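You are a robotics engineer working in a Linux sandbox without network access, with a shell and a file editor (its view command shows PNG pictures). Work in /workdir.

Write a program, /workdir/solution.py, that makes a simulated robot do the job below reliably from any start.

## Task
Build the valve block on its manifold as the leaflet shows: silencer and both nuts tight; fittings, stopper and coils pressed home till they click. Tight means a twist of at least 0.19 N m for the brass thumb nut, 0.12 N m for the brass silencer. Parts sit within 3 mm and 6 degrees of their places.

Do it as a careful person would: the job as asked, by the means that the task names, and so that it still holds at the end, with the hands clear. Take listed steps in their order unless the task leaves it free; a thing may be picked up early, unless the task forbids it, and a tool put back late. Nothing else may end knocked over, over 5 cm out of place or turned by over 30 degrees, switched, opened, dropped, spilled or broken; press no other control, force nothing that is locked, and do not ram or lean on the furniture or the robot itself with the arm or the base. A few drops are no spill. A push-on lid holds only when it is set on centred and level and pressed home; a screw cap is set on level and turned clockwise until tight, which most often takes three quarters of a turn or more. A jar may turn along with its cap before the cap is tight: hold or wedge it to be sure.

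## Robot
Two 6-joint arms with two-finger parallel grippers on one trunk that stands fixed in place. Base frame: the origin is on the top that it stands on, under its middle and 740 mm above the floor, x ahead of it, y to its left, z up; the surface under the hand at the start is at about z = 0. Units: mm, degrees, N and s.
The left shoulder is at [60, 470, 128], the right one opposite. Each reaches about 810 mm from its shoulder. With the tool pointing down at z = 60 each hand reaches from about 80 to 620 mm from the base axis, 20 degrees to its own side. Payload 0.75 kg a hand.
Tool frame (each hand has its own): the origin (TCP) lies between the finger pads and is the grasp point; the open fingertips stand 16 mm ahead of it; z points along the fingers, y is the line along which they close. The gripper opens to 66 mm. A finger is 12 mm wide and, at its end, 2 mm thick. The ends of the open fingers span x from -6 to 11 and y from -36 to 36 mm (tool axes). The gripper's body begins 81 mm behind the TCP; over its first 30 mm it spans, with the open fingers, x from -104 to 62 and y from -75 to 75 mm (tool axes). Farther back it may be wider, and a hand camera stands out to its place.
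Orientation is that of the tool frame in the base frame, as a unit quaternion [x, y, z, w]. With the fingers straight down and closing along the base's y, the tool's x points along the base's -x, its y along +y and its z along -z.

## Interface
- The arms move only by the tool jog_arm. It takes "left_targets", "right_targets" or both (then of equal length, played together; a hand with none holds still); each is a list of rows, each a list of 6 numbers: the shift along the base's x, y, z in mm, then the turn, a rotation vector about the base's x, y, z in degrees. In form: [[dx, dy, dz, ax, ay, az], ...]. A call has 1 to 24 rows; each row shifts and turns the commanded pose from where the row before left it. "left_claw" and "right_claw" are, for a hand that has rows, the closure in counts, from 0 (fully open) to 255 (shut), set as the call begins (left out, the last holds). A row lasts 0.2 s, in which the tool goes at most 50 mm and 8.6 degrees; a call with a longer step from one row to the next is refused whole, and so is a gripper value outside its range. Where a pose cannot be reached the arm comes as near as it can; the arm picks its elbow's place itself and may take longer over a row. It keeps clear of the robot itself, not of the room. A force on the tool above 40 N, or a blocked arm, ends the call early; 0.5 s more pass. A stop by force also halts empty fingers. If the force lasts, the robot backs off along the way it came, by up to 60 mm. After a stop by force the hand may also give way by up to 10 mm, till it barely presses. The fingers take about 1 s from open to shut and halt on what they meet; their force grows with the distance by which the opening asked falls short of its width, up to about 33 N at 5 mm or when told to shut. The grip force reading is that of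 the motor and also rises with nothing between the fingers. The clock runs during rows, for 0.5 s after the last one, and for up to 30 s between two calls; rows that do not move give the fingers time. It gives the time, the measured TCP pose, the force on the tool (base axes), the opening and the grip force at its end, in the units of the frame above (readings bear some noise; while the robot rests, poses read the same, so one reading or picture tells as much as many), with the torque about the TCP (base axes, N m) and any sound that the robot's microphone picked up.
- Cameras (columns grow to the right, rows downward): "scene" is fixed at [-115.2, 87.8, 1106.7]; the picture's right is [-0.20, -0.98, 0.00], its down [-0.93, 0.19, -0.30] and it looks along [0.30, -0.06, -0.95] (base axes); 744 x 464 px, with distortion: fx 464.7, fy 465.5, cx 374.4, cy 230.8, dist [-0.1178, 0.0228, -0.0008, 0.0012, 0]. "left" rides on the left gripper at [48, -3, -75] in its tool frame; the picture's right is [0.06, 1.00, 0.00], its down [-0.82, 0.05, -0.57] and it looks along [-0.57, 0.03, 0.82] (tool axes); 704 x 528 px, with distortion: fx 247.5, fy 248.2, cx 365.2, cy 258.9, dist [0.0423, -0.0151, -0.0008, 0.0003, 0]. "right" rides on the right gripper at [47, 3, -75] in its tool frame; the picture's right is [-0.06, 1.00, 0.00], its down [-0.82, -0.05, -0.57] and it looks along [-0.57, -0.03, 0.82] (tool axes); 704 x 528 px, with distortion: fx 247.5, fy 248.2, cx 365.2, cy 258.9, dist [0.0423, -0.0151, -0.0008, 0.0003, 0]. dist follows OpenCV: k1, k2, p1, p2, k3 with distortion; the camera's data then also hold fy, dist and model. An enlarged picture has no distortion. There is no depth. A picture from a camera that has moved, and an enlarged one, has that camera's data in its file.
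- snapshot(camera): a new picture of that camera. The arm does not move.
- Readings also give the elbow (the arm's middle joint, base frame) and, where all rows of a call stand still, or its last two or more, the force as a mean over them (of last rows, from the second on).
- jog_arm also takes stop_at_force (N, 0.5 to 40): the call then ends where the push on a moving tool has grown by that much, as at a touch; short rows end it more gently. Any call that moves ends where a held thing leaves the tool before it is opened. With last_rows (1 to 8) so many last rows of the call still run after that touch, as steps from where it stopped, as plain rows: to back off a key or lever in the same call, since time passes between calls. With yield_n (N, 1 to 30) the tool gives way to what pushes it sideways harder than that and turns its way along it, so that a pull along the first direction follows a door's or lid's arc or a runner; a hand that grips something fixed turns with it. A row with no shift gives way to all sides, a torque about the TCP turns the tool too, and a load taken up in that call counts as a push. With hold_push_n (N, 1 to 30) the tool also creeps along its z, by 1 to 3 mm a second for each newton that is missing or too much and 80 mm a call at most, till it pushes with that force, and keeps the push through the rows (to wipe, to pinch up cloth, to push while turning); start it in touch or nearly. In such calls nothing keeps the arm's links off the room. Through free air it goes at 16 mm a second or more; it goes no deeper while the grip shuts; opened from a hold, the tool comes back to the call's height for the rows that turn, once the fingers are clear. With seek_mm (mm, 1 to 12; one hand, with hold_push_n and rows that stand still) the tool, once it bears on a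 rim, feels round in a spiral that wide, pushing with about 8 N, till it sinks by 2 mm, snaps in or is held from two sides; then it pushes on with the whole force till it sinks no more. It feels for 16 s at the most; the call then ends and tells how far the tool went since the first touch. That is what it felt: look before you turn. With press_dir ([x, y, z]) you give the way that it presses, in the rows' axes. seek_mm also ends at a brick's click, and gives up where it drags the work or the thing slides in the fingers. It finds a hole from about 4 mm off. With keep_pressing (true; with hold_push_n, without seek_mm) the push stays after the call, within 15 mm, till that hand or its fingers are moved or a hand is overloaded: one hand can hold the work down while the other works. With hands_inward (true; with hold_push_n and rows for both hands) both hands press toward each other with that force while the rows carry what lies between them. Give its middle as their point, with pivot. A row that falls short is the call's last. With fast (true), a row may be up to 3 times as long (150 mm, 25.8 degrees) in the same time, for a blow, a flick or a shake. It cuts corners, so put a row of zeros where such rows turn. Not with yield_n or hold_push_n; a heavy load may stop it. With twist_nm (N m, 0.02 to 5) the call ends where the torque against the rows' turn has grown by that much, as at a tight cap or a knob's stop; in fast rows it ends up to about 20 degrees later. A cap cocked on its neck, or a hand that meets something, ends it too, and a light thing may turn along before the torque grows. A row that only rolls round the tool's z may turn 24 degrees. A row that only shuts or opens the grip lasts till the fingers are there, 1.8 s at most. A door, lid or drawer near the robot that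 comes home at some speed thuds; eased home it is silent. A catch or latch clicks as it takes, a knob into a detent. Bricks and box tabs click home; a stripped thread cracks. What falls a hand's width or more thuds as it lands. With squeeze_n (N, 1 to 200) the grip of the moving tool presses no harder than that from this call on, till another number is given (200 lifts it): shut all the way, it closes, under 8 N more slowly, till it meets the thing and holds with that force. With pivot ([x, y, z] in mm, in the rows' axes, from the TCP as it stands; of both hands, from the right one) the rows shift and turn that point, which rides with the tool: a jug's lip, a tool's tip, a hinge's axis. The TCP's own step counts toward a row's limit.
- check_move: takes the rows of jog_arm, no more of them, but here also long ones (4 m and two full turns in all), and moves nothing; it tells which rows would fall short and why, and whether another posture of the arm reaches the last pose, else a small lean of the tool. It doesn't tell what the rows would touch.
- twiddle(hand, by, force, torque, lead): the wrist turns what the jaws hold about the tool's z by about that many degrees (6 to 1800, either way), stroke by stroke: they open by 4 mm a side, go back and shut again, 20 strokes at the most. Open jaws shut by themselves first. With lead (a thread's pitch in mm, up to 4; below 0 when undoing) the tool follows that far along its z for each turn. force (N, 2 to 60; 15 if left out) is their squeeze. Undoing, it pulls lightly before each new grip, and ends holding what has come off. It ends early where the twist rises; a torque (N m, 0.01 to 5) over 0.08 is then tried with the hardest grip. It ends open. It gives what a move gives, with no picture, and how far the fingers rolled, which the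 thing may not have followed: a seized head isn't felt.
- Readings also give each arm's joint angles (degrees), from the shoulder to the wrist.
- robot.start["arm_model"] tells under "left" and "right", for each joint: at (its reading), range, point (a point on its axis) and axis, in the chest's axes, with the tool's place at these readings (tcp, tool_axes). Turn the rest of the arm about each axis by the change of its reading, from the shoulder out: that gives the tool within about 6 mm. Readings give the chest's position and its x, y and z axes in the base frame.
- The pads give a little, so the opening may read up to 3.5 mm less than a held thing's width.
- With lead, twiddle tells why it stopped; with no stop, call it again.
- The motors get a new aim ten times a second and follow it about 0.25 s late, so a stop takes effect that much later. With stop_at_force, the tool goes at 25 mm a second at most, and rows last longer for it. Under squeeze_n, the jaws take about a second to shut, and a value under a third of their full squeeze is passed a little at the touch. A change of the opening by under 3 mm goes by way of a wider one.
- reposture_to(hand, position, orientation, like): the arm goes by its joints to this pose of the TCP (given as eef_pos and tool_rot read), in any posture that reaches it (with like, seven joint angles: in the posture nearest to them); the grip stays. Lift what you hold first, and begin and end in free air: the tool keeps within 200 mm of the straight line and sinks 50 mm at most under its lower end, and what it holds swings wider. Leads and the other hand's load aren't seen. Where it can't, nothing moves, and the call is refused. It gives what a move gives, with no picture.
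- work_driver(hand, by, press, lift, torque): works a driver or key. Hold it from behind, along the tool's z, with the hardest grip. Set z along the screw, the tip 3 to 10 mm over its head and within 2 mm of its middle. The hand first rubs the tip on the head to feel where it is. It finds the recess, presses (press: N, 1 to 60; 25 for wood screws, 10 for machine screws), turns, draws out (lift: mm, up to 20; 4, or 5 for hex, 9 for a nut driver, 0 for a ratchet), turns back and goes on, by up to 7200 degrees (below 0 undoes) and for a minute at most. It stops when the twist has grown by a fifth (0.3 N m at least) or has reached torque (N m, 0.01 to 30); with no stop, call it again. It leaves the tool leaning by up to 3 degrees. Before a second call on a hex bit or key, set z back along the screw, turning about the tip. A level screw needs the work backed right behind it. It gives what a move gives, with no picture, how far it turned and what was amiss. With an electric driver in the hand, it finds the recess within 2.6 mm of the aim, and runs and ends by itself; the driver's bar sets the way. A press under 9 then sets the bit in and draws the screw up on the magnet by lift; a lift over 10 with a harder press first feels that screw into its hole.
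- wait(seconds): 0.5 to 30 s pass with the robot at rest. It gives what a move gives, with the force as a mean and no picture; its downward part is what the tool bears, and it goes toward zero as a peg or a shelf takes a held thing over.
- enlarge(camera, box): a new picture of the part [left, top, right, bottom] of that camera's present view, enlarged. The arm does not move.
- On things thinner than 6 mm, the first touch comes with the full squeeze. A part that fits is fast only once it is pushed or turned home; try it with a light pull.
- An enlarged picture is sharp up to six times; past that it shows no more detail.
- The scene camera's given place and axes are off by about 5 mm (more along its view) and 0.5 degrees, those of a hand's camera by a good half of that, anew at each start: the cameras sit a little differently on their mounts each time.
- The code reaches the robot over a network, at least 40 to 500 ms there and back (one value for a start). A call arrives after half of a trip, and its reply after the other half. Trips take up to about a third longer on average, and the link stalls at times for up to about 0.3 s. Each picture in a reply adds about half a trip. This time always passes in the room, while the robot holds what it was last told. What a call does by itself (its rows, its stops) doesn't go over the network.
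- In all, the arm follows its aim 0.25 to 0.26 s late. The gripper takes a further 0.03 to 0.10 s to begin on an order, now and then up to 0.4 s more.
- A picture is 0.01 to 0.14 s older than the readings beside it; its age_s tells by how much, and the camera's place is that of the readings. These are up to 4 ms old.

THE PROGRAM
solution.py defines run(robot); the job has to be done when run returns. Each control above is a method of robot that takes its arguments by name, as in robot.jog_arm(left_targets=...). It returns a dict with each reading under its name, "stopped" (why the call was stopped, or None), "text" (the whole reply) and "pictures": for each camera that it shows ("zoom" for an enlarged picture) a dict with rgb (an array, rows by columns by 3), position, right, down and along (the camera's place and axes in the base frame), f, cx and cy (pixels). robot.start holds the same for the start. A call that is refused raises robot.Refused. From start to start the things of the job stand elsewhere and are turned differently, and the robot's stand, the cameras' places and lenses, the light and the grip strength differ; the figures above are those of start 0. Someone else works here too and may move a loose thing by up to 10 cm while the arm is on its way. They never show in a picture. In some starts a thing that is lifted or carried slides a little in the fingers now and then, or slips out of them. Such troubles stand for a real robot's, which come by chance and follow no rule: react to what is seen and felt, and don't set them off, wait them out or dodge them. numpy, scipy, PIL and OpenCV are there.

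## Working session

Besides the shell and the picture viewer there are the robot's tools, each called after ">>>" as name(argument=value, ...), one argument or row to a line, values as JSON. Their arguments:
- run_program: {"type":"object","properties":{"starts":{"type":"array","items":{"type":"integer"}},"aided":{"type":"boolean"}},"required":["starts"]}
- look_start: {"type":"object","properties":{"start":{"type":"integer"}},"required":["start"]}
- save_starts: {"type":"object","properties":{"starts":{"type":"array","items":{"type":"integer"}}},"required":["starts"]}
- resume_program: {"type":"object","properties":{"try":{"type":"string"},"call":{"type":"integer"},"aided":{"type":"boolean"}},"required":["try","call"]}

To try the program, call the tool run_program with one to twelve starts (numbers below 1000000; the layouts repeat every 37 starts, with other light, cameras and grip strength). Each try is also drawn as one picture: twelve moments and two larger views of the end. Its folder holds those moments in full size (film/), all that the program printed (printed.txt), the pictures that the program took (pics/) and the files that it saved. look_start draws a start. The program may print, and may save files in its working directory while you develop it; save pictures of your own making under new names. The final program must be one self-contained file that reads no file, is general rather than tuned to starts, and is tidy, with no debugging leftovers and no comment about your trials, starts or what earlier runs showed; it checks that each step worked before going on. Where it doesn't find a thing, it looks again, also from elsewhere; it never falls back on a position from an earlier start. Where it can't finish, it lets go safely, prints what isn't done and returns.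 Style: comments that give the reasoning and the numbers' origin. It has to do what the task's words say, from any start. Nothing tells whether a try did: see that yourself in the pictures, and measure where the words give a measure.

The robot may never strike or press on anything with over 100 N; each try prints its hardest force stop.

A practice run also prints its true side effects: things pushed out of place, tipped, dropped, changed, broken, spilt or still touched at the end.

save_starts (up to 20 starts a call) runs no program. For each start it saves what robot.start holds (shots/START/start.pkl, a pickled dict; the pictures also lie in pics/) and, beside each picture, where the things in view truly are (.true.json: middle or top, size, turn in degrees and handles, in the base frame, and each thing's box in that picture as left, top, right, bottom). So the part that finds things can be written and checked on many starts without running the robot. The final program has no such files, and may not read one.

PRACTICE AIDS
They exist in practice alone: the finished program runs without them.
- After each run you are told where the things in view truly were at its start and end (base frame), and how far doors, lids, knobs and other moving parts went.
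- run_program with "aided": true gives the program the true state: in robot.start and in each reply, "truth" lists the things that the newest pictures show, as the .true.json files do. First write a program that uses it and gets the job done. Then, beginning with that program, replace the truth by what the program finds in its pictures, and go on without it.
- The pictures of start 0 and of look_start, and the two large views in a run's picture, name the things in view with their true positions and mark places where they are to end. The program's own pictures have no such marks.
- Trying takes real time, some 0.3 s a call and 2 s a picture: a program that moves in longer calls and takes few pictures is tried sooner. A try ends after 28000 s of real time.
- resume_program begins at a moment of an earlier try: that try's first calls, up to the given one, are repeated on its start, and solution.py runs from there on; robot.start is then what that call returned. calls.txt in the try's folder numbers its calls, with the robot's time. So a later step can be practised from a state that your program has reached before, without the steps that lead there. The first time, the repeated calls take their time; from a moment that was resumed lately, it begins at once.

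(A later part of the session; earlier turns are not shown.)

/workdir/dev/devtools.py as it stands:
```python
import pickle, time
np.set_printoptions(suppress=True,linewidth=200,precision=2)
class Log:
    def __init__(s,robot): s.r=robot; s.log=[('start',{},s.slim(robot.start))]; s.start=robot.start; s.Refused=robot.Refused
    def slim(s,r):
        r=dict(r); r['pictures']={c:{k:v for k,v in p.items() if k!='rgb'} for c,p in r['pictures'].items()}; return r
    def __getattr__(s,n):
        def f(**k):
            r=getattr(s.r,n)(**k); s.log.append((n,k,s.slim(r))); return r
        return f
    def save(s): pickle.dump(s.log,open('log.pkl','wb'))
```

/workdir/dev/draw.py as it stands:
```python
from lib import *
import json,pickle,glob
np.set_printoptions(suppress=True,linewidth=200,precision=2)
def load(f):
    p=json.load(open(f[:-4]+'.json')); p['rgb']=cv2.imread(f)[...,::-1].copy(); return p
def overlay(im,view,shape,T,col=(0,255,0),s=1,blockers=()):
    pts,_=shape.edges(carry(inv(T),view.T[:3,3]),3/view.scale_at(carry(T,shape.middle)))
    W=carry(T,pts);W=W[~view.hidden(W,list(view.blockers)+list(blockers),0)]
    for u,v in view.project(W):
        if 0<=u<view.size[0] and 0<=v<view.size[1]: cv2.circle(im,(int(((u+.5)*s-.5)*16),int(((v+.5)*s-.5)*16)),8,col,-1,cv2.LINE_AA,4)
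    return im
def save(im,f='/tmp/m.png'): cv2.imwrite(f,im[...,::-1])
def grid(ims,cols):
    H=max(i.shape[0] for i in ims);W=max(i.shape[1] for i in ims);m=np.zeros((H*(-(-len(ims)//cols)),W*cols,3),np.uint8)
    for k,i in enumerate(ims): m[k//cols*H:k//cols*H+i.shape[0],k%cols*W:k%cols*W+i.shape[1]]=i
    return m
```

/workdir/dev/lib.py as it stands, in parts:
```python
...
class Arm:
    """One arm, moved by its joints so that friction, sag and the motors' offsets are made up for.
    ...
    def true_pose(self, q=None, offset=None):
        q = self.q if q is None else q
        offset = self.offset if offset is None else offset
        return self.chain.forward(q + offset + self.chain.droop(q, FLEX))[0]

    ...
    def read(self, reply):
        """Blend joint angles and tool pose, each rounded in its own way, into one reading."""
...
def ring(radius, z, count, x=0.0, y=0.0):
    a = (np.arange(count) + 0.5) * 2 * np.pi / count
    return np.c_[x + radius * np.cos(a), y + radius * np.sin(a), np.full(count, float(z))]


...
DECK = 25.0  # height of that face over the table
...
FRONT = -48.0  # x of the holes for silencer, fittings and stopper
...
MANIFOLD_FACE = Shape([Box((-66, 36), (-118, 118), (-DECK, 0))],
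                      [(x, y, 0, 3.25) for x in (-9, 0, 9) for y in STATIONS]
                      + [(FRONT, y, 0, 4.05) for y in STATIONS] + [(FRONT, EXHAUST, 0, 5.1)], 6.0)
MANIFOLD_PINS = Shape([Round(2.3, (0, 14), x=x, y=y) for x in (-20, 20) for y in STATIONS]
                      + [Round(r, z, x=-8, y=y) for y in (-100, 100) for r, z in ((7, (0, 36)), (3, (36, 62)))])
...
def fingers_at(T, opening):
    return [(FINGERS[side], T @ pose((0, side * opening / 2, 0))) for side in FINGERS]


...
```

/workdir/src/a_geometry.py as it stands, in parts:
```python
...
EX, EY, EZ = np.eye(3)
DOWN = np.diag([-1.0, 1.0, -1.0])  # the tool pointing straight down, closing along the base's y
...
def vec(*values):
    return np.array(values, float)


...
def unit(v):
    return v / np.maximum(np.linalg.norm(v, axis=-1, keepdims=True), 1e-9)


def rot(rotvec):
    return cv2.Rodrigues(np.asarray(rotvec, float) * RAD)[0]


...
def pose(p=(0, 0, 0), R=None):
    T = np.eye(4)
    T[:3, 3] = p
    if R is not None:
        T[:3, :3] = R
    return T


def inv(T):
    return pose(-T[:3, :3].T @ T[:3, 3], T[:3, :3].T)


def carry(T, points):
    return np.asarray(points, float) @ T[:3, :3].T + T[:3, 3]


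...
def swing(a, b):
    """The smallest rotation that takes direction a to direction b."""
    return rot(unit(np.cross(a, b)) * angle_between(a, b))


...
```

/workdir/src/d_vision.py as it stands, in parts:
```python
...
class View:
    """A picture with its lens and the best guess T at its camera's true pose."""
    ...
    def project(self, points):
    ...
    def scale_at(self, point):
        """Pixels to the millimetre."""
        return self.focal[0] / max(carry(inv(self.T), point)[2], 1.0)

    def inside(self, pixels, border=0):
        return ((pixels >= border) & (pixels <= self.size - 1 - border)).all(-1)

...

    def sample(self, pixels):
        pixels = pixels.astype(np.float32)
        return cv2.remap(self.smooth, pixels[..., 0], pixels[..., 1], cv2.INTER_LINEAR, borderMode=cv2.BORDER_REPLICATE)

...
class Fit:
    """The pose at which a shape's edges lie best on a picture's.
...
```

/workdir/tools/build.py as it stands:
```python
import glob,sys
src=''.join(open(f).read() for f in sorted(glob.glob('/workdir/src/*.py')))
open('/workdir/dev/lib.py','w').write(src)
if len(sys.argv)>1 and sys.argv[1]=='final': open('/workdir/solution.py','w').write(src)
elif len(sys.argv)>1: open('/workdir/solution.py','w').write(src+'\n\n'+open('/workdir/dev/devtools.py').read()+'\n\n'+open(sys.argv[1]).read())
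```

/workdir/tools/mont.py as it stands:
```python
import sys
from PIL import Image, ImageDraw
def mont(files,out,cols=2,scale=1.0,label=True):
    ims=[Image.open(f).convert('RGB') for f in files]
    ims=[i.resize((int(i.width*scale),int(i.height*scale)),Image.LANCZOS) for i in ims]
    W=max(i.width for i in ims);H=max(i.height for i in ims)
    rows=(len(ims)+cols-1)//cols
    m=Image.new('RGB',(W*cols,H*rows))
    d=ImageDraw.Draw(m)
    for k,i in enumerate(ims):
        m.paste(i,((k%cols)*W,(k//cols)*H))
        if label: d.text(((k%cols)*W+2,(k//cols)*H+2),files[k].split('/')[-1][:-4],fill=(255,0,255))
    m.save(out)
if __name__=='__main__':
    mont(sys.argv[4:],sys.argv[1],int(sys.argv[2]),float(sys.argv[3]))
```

View /tmp/m.png

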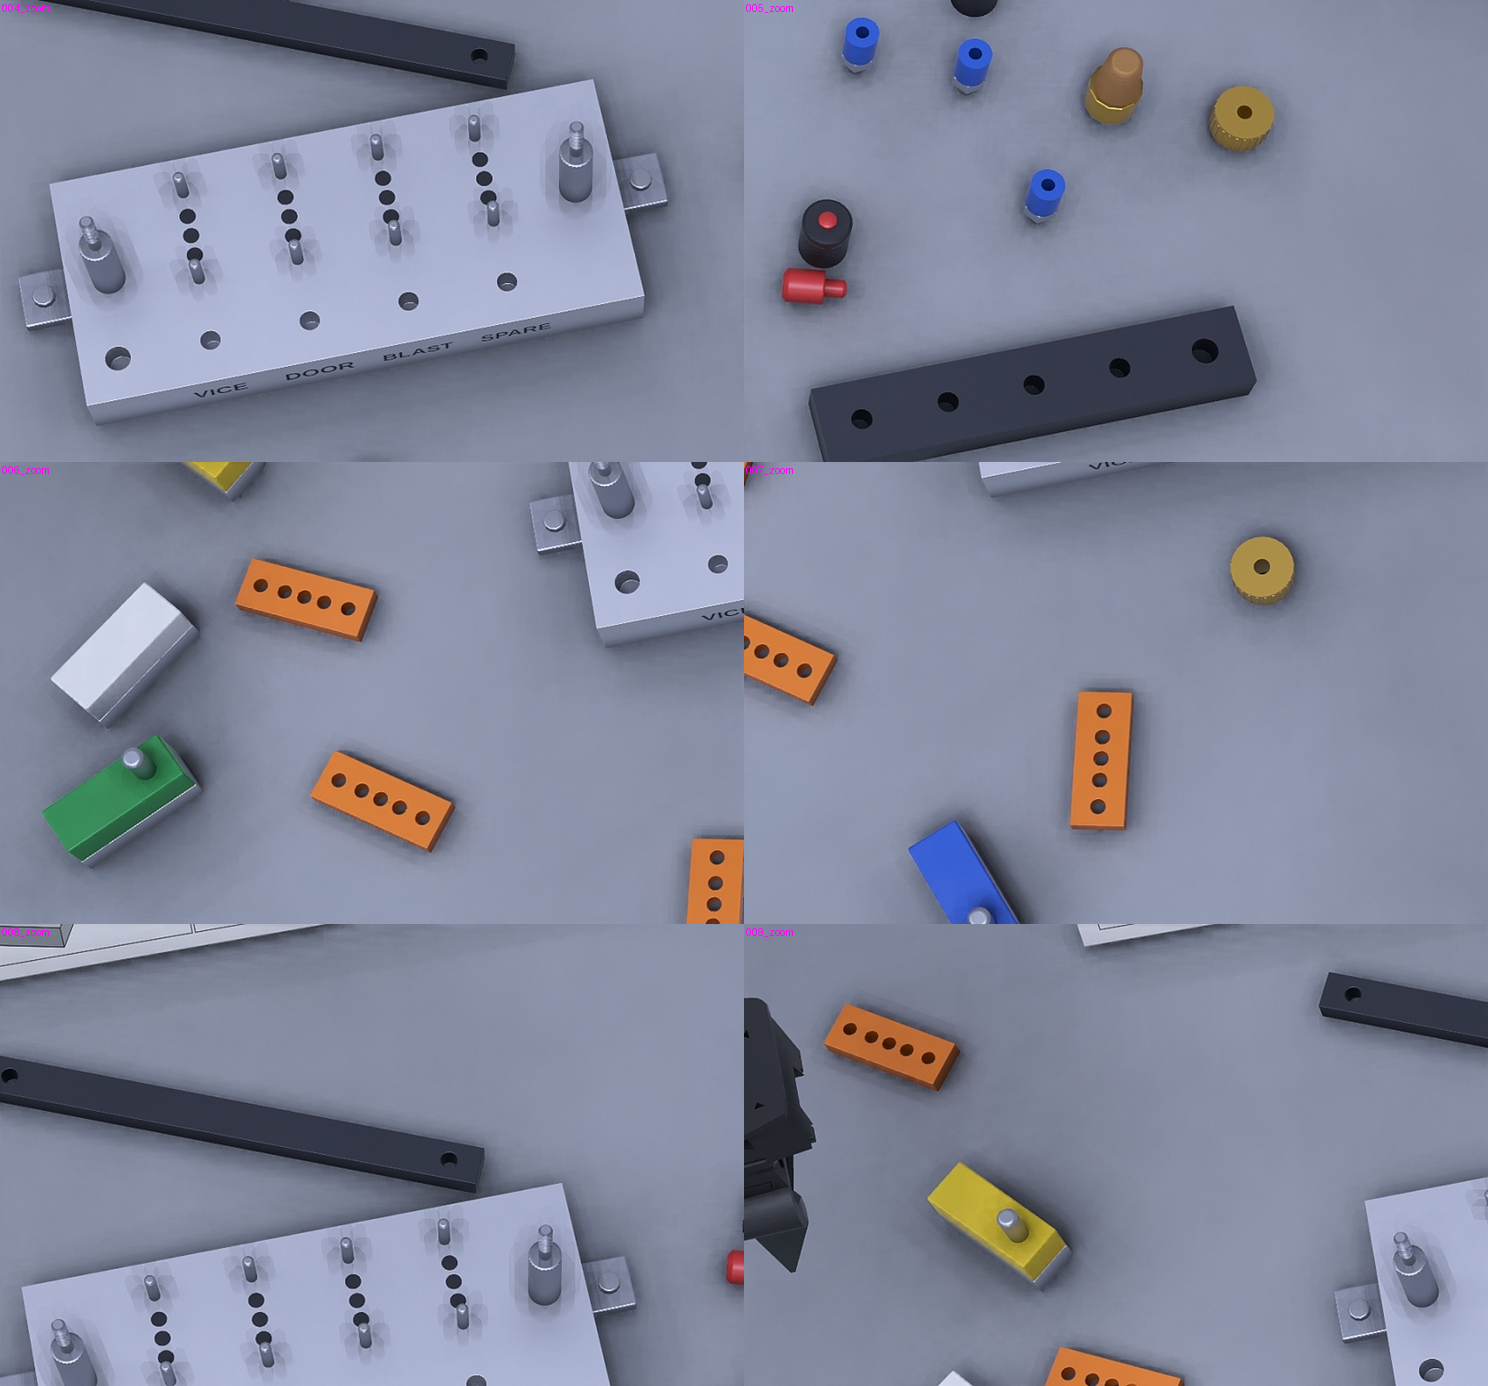

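```bash
cd /workdir && python3 tools/mont.py /tmp/m.png 3 0.75 shots/{1,5,9,14,18,22,26,31,35}/pics/000_right.png; cat tools/topview.py
```

```text
import pickle,numpy as np,cv2,sys
def proj(p,P):
    R=np.array([p['right'],p['down'],p['along']]);c=(P-np.array(p['position']))@R.T
    x=c[...,0]/c[...,2];y=c[...,1]/c[...,2]
    if 'dist' in p:
        k1,k2,p1,p2,k3=p['dist'];r2=x*x+y*y;f=1+k1*r2+k2*r2*r2+k3*r2**3
        x,y=x*f+2*p1*x*y+p2*(r2+2*x*x),y*f+p1*(r2+2*y*y)+2*p2*x*y
    return np.stack([p['f']*x+p['cx'],p.get('fy',p['f'])*y+p['cy']],-1)
def top(p,s=2.4,z=10):
    xs=np.arange(700,-100,-s);ys=np.arange(660,-660,-s)
    X,Y=np.meshgrid(xs,ys,indexing='ij')
    uv=proj(p,np.stack([X,Y,X*0+z],-1)).astype(np.float32)
    return cv2.remap(p['rgb'],uv[...,0],uv[...,1],cv2.INTER_CUBIC)
if __name__=='__main__':
    ims=[]
    for s in map(int,sys.argv[1:]):
        st=pickle.load(open(f'/workdir/shots/{s}/start.pkl','rb'))
        im=top(st['pictures']['scene']); im=np.clip(im*(170/np.median(im[100:250,150:400].reshape(-1,3),0)),0,255).astype(np.uint8); cv2.putText(im,str(s),(5,25),0,1,(255,0,0),2); ims.append(im)
    while len(ims)%3: ims.append(ims[0]*0)
    m=np.vstack([np.hstack(ims[i:i+3]) for i in range(0,len(ims),3)])
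    cv2.imwrite('/tmp/m.png',m[...,::-1])
```

View /tmp/m.png

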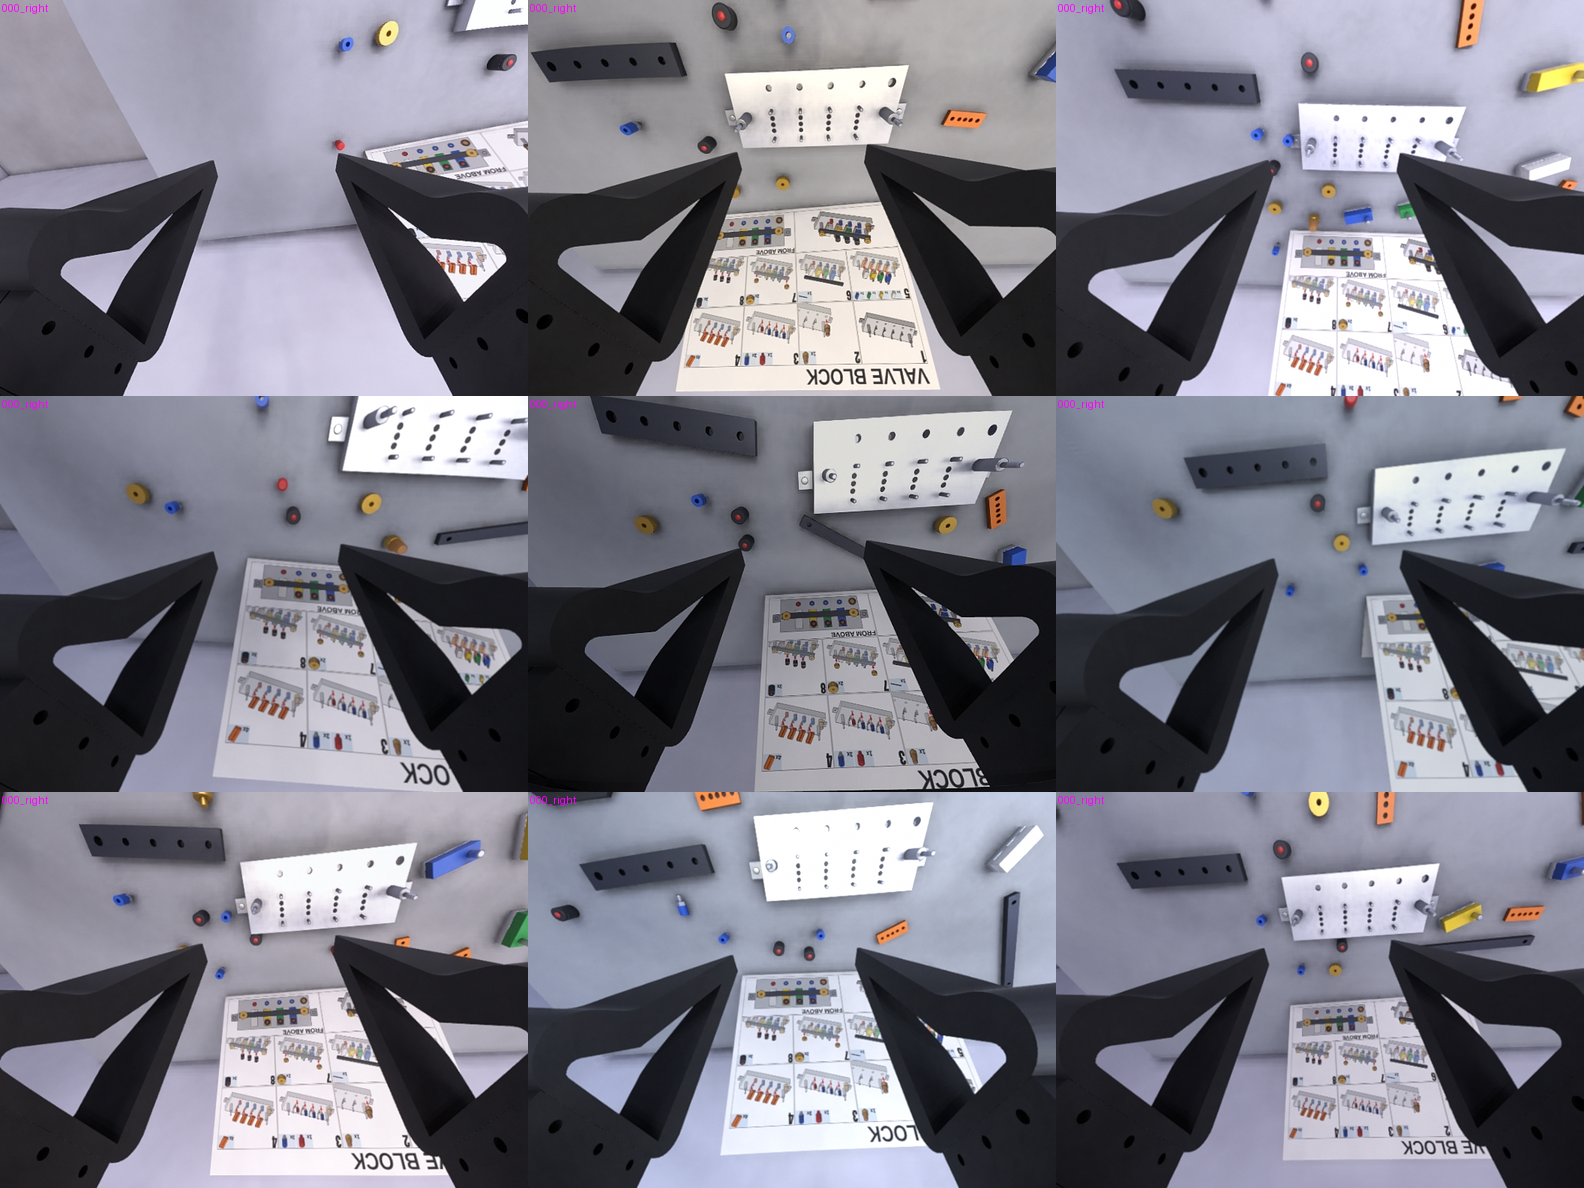

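```bash
cd /workdir && cat runs/004_start0/pics/074_left.json; echo; cat runs/004_start0/pics/075_zoom.json; echo;  cat runs/004_start0/pics/076_zoom.json; echo; python3 - <<'E'
import pickle
log=pickle.load(open('runs/005_start0/log.pkl','rb'))
for n,k,r in log[10:13]: print(n,r.keys(),r['pictures'],r['text'][:600])
E
python3 tools/mont.py /tmp/m.png 2 1 runs/004_start0/pics/07[3-5]_*.png runs/007_start0/pics/*zoom.png
```

```text
{"position": [276.5, 43.4, 187.9], "right": [-0.0565, 0.9979, 0.0304], "down": [0.83, 0.0301, 0.5569], "along": [0.5548, 0.0567, -0.8301], "f": 247.5, "cx": 365.2, "cy": 258.9, "fy": 248.2, "dist": [0.0423, -0.0151, -0.0008, 0.0003, 0], "model": "radial", "age_s": 0.028}
{"position": [276.5, 43.4, 187.9], "right": [-0.0565, 0.9979, 0.0304], "down": [0.83, 0.0301, 0.5569], "along": [0.5548, 0.0567, -0.83], "f": 764.4, "cx": 352.6, "cy": 395.3, "age_s": 0.018}
{"position": [276.5, 43.4, 187.9], "right": [-0.0565, 0.9979, 0.0304], "down": [0.83, 0.0301, 0.5569], "along": [0.5548, 0.0567, -0.83], "f": 764.4, "cx": 352.6, "cy": 395.3, "age_s": 0.042}
jog_arm dict_keys(['stopped', 'text', 'time', 'left_eef_pos', 'left_tool_rot', 'left_wrist_force', 'left_ft_torque', 'left_opening', 'left_grip_force', 'left_joint angles', 'left_elbow', 'right_eef_pos', 'right_tool_rot', 'right_wrist_force', 'right_ft_torque', 'right_opening', 'right_grip_force', 'right_joint angles', 'right_elbow', "left joints allow a turn about the tool's z of", 'chest position', 'chest axes', 'pictures']) {} time: 7.3
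left_eef_pos: [328.9, 52.3, 217.8]
left_tool_rot: [0.001, 1.0, 0.002, -0.002]
left_wrist_force: [-7.3, 11.4, -5.2]
left_ft_torque: [-0.03, 0.01, -0.14]
left_opening: 66.1
left_grip_force: 0.1
left_joint angles: [57.2, 30.7, 0.0, 47.4, 0.1, 102.3, 57.1]
left_elbow: [169.6, 298.6, 357.1]
right_eef_pos: [300.6, -400.7, 286.3]
right_tool_rot: [0.0, 1.0, 0.008, -0.002]
right_wrist_force: [4.1, 2.0, 2.0]
right_ft_torque: [-0.04, -0.12, -0.12]
right_opening: 65.9
right_grip_force: 0.0
right_joint angles: [15.3, -19.6, 0.0, 98.9, 1.0, 100.7, 15.4]
right_elbow: [17.8, -482.7, 432.1]
left join
snapshot dict_keys(['stopped', 'text', 'taken', 'pictures']) {'left': {'position': array([282.3,  48.2, 293.4]), 'right': array([-0.0594,  0.9982,  0.0039]), 'down': array([0.8184, 0.0465, 0.5728]), 'along': array([ 0.5716,  0.0372, -0.8197]), 'f': 247.5, 'cx': 365.2, 'cy': 258.9, 'fy': 248.2, 'dist': array([ 0.0423, -0.0151, -0.0008,  0.0003,  0.    ]), 'model': 'radial', 'age_s': 0.044}} taken
jog_arm dict_keys(['stopped', 'text', 'time', 'left_eef_pos', 'left_tool_rot', 'left_wrist_force', 'left_ft_torque', 'left_opening', 'left_grip_force', 'left_joint angles', 'left_elbow', 'right_eef_pos', 'right_tool_rot', 'right_wrist_force', 'right_ft_torque', 'right_opening', 'right_grip_force', 'right_joint angles', 'right_elbow', "left joints allow a turn about the tool's z of", 'chest position', 'chest axes', 'pictures']) {} time: 8.6
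left_eef_pos: [345.7, 99.0, 177.7]
left_tool_rot: [-0.026, 1.0, -0.003, 0.012]
left_wrist_force: [8.5, -10.8, 2.4]
left_ft_torque: [0.03, 0.1, 0.11]
left_opening: 66.1
left_grip_force: 0.1
left_joint angles: [52.8, 21.3, 0.0, 70.3, -0.9, 87.3, 55.8]
left_elbow: [156.9, 339.0, 386.3]
right_eef_pos: [300.5, -400.7, 286.3]
right_tool_rot: [0.0, 1.0, 0.008, -0.002]
right_wrist_force: [4.0, 1.9, 3.8]
right_ft_torque: [-0.04, -0.05, -0.1]
right_opening: 65.9
right_grip_force: 0.2
right_joint angles: [15.3, -19.6, 0.0, 99.0, 1.0, 100.7, 15.4]
right_elbow: [17.8, -482.7, 432.1]
left joints a
```

View /tmp/m.png

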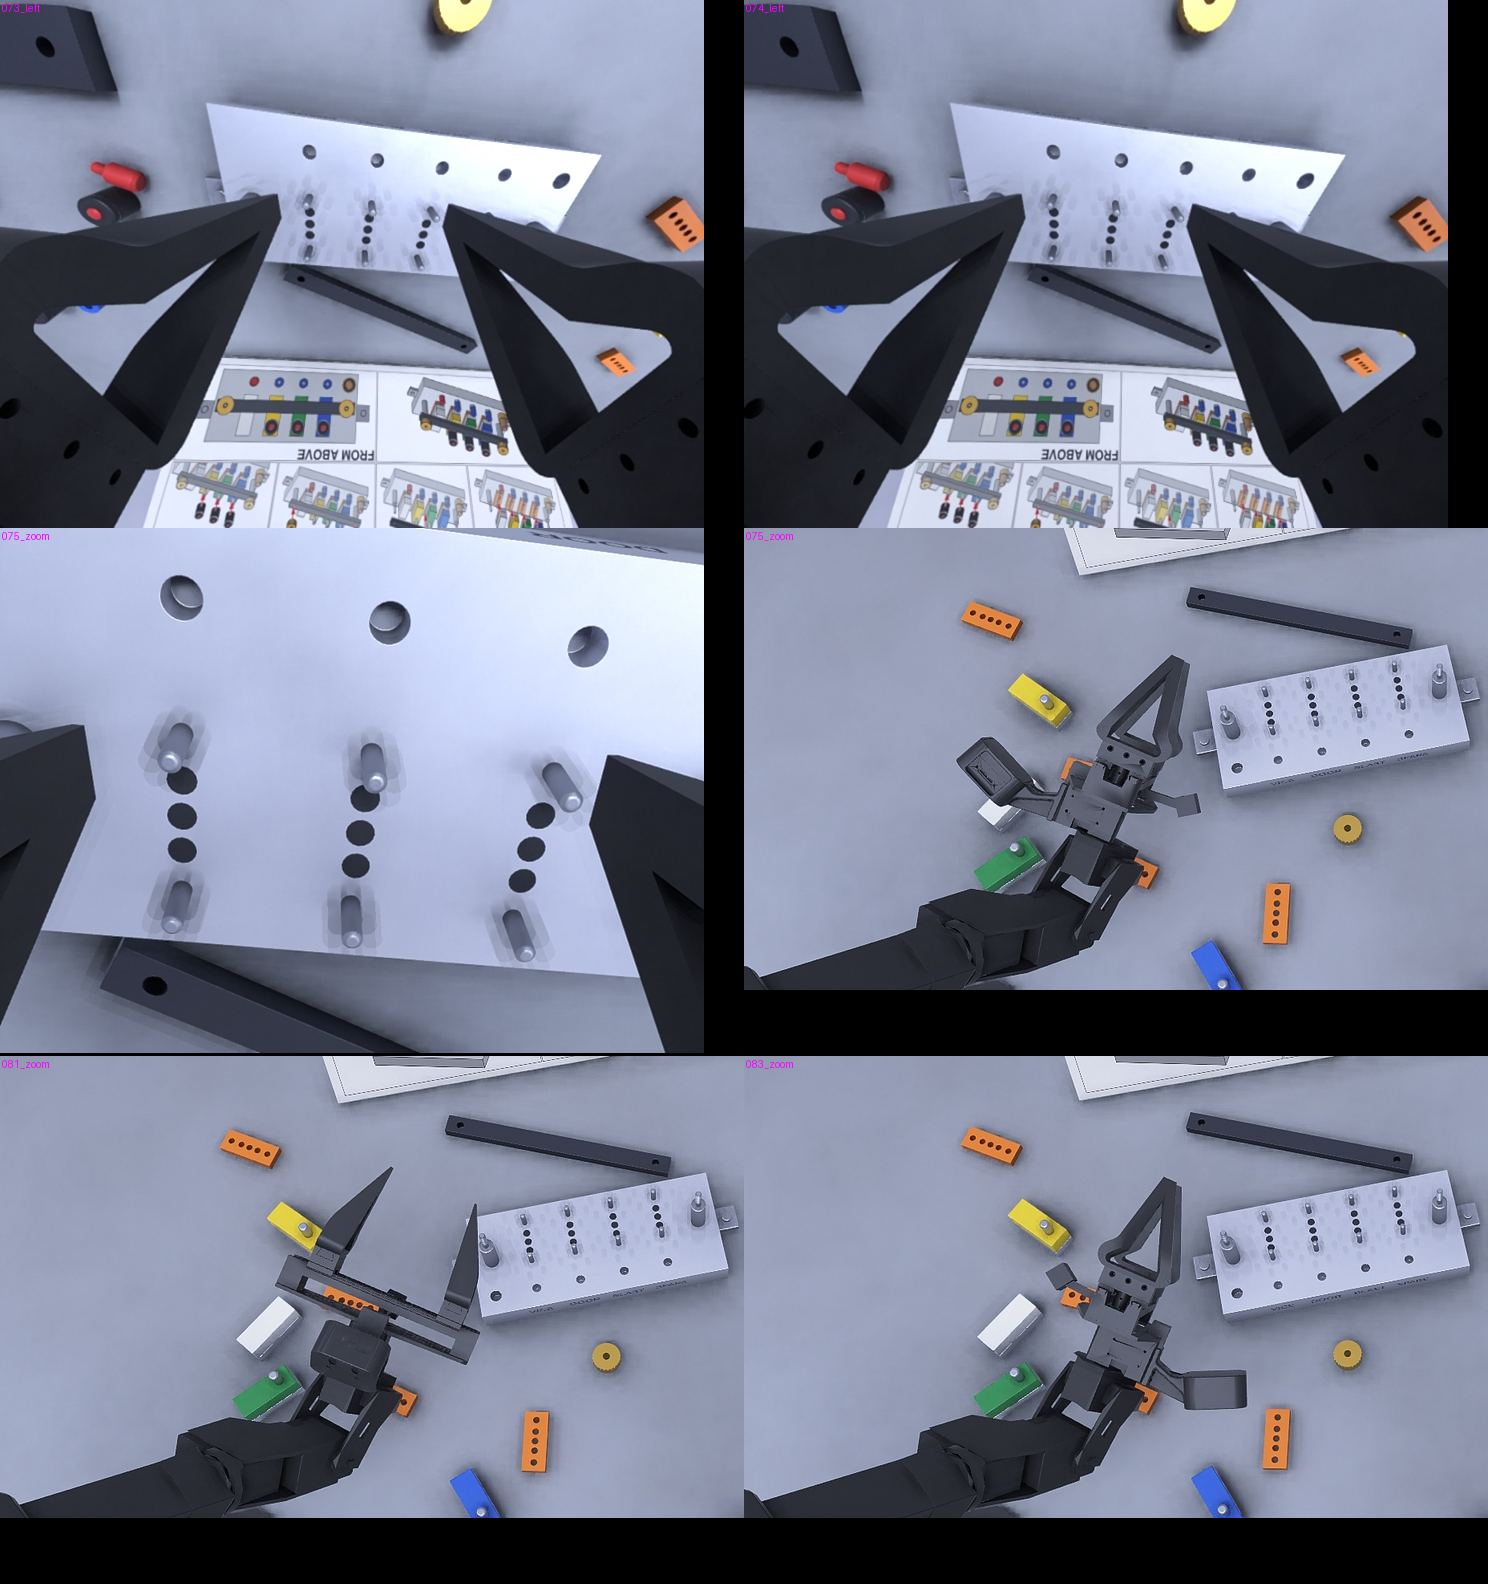

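```bash
cd /workdir && cat >> src/d_vision.py <<'E'


def facing(view, T, point):
    """A frame at a point of the body at T (in the body's axes), its z along the line of sight."""
    sight = unit(point - carry(inv(T), view.T[:3, 3]))
    return pose(point, swing(-EZ, sight) @ DOWN)


class TopView:
    """A picture redrawn as a map of the level z; seen tells which cells the picture covers."""

    def __init__(self, view, z, xs, ys, cell):
        self.corner, self.cell, self.z = vec(xs[0], ys[0]), cell, z
        x, y = np.meshgrid(np.arange(*xs, cell), np.arange(*ys, cell), indexing="ij")
        points = np.stack([x, y, np.full(x.shape, z)], -1)
        pixels = view.project(points)
        self.grey = view.sample(pixels).mean(-1)
        spots = np.clip(np.rint(pixels), 0, view.size - 1).astype(int)
        self.seen = view.inside(pixels) & ~view.cover(view.blockers, 3.0)[spots[..., 1], spots[..., 0]]

    def matches(self, draw, size, yaws, scales):
        """(likeness, pose) of the best place for each turn of a pattern, the best first.

        draw(paint) lays the pattern down by calls of paint(polygon, brightness).
        """
        def relief(image, weight):
            around = cv2.GaussianBlur(image * weight, (0, 0), 8) / (cv2.GaussianBlur(weight, (0, 0), 8) + 1e-4)
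            return cv2.GaussianBlur(np.tanh((image - around) / 25) * weight, (0, 0), 1.2)

        half, found = int(size / 2 / self.cell), []
        image = np.pad(relief(self.grey, self.seen.astype(np.float32)), half)
        for yaw, scale in itertools.product(yaws, scales):
            canvas = np.zeros((2 * half + 1,) * 2, np.uint8) + 128

            def paint(polygon, brightness):
                spots = (polygon @ rot(EZ * yaw).T)[:, 1::-1] * scale / self.cell + half
                cv2.fillConvexPoly(canvas, np.rint(spots * 16).astype(np.int32), 128 + brightness, cv2.LINE_AA, 4)

            draw(paint)
            pattern = relief(canvas.astype(np.float32), np.ones(canvas.shape, np.float32))
            likeness = cv2.matchTemplate(image, pattern, cv2.TM_CCORR) / (pattern ** 2).sum()
            at = np.unravel_index(likeness.argmax(), likeness.shape)
            found.append((likeness.max(), pose((*(self.corner + vec(*at) * self.cell), self.z), rot(EZ * yaw))))
        return sorted(found, key=lambda match: -match[0])


def find_manifold(view):
    """The best fit of the manifold in a picture whose camera's pose may be degrees off."""
    def draw(paint):
        paint(MANIFOLD_FACE.solids[0].corners[[1, 3, 7, 5]], 25)
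        for x, y, _, radius in MANIFOLD_FACE.circles:
            paint(ring(radius, 0, 10, x, y), -70 if x > FRONT else -10)

    matches = TopView(view, DECK, (100, 620), (-330, 330), 2.0).matches(draw, 300, range(-32, 33, 4), (0.95, 1.0, 1.05))
    fits = [Fit(view, MANIFOLD_FACE, T, (3, 3, 14, 3.5, 3.5, 2.5), [(s, T) for s in MANIFOLD_PINS.solids],
                facing(view, T, vec(-15, 0, 0)), 2.0) for _, T in matches[:4]]
    return max(fits, key=lambda fit: fit.support * min(fit.count, 150))
E
python3 - <<'E'
import re
s=open('/workdir/src/d_vision.py').read()
s=s.replace('''    def sample(self, pixels):''','''    def cover(self, bodies, grow=0.0):
        """The pixels that these (solid, pose) pairs fill, each grown by so many millimetres."""
        mask = np.zeros(self.size[::-1], np.uint8)
        for solid, T in bodies:
            polygon = self.silhouette(solid, T)
            if polygon is not None:
                cv2.fillPoly(mask, [np.rint(polygon * 16).astype(np.int32)], 1, cv2.LINE_8, 4)
                width = int(2 * grow * self.scale_at(carry(T, solid.middle)))
                if width:
                    cv2.polylines(mask, [np.rint(polygon).astype(np.int32)], True, 1, min(width, 60))
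        return mask > 0

    def silhouette(self, solid, T):
        """A solid's outline in pixels, with its sides bent as the lens bends them."""
        local = carry(inv(self.T) @ T, solid.corners)
        ahead, behind = local[local[:, 2] > 5], local[local[:, 2] <= 5]
        if not len(ahead):
            return None
        if len(behind):
            share = (ahead[:, None, 2:] - 5) / (ahead[:, None, 2:] - behind[None, :, 2:])
            ahead = np.vstack([ahead, (ahead[:, None] + share * (behind[None] - ahead[:, None])).reshape(-1, 3)])
        hull = cv2.convexHull((ahead[:, :2] / ahead[:, 2:]).astype(np.float32))[:, 0]
        if self.dist.any():
            shares = np.linspace(0, 1, int(np.clip(8 * np.ptp(hull), 1, 24)), endpoint=False)[:, None]
            hull = (hull[:, None] + (np.roll(hull, -1, 0) - hull)[:, None] * shares).reshape(-1, 2)
        return np.clip(self.project(carry(self.T, np.c_[hull, np.ones(len(hull))] * 100)), -30000, 30000)

    def sample(self, pixels):''')
open('/workdir/src/d_vision.py','w').write(s)
E
python3 tools/build.py; cat > dev/e11.py <<'E'
from draw import *
import time
ims=[]
for s in range(0,37):
    st=pickle.load(open(f'/workdir/shots/{s}/start.pkl','rb'))
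    class Rb: start=st
    out=[]
    for h in ('left','right'):
        a=Arm(Rb,h);v=View(st['pictures'][h]);v.blockers=fingers_at(a.true_pose(),66)
        t=time.time();F=find_manifold(v);out.append('%s n%3d s%.2f %s %.1fs'%(h,F.count,F.support,F.T[:3,3].round(),time.time()-t))
        im=overlay(v.rgb.copy(),v,MANIFOLD_FACE,F.T)[:260];cv2.putText(im,'%d %.2f'%(s,F.support),(5,40),0,1.3,(255,0,0),3);ims.append(cv2.resize(im,None,fx=.45,fy=.45,interpolation=cv2.INTER_AREA))
    print(s,*out)
save(grid(ims,6))
E
cd dev && python3 e11.py
```

```text
0 left n327 s0.99 [355.  76.  24.] 0.3s right n305 s0.95 [378.  78.  20.] 0.3s
1 left n290 s0.98 [296. -83.  36.] 0.3s right n109 s0.65 [ 542. -134.   17.] 0.3s
2 left n301 s0.95 [313. -15.  26.] 0.3s right n262 s0.98 [300. -15.  29.] 0.3s
3 left n334 s0.89 [300. -78.  27.] 0.3s right n281 s0.99 [327. -69.  25.] 0.3s
4 left n306 s0.94 [303. -79.  35.] 0.3s right n290 s0.99 [317. -80.  23.] 0.3s
5 left n263 s0.93 [ 383. -119.   20.] 0.3s right n319 s0.94 [ 347. -131.   25.] 0.3s
6 left n306 s0.95 [304. -19.  29.] 0.3s right n272 s1.00 [315. -27.  28.] 0.3s
7 left n335 s0.23 [326. 161.  45.] 0.3s right n292 s0.98 [264. -35.  29.] 0.3s
8 left n272 s0.98 [297.  16.  30.] 0.3s right n319 s0.95 [314.  27.  19.] 0.3s
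9 left n350 s0.96 [ 343. -101.   12.] 0.3s right n259 s0.88 [ 372. -117.   32.] 0.3s
10 left n295 s0.94 [309. -65.  30.] 0.3s right n284 s0.96 [297. -81.  31.] 0.3s
11 left n313 s0.98 [353. -53.  44.] 0.3s right n293 s0.91 [378. -28.  18.] 0.3s
12 left n213 s0.93 [250. -11.  24.] 0.3s right n 93 s0.68 [ 545. -130.   16.] 0.3s
13 left n308 s0.81 [360. -11.  17.] 0.3s right n333 s1.00 [359. -16.  21.] 0.3s
14 left n225 s0.98 [259. 107.  23.] 0.3s right n202 s0.96 [277.  93.  30.] 0.3s
15 left n307 s0.81 [360. -14.  21.] 0.3s right n307 s0.98 [367. -29.  22.] 0.3s
16 left n270 s0.95 [282. -16.  26.] 0.3s right n117 s0.85 [332. -32.  23.] 0.3s
17 left n276 s0.88 [239.  67.  31.] 0.3s right n252 s0.98 [249.  86.  30.] 0.3s
18 left n292 s0.97 [312.  36.  19.] 0.3s right n321 s0.93 [315.  21.  15.] 0.3s
19 left n270 s0.90 [253.  27.  25.] 0.3s right n254 s1.00 [267.  32.  20.] 0.3s
20 left n282 s0.83 [372. -24.  27.] 0.3s right n285 s0.89 [343. -20.  24.] 0.3s
21 left n329 s0.90 [360.  71.  26.] 0.3s right n241 s0.15 [ 404. -226.   27.] 0.3s
22 left n279 s0.88 [369.  76.  25.] 0.3s right n356 s0.95 [366.  84.  25.] 0.3s
23 left n301 s0.92 [293.  30.  28.] 0.3s right n268 s0.08 [ 377. -224.   24.] 0.3s
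24 left n346 s1.00 [352. -22.  33.] 0.3s right n329 s0.95 [352. -27.  28.] 0.3s
25 left n199 s0.74 [ 380. -101.    7.] 0.3s right n300 s0.87 [ 343. -128.   26.] 0.3s
26 left n316 s0.98 [300.  36.  25.] 0.3s right n319 s0.99 [304.  29.  30.] 0.3s
27 left n 76 s0.84 [346. -38.  42.] 0.2s right n284 s0.81 [365. -19.  25.] 0.3s
28 left n295 s0.93 [296.  29.  29.] 0.3s right n324 s1.00 [299.  18.  27.] 0.3s
29 left n279 s0.96 [ 376. -121.   27.] 0.3s right n299 s0.99 [ 370. -122.   29.] 0.3s
30 left n227 s0.93 [277. -30.  17.] 0.3s right n193 s1.00 [248. -33.  34.] 0.3s
31 left n213 s0.97 [ 268. -109.   11.] 0.3s right n281 s0.95 [ 269. -141.   22.] 0.3s
32 left n216 s0.85 [372. -13.  26.] 0.2s right n319 s0.96 [370. -23.  23.] 0.3s
33 left n299 s0.98 [323.  33.  21.] 0.3s right n294 s0.99 [320.  16.  10.] 0.3s
34 left n349 s0.87 [353. -33.  36.] 0.3s right n303 s1.00 [367. -22.  28.] 0.3s
35 left n242 s0.83 [ 370. -134.   40.] 0.3s right n302 s0.93 [ 351. -124.   23.] 0.3s
36 left n303 s0.92 [328. -55.  19.] 0.3s right n286 s0.99 [306. -72.  29.] 0.3s
```

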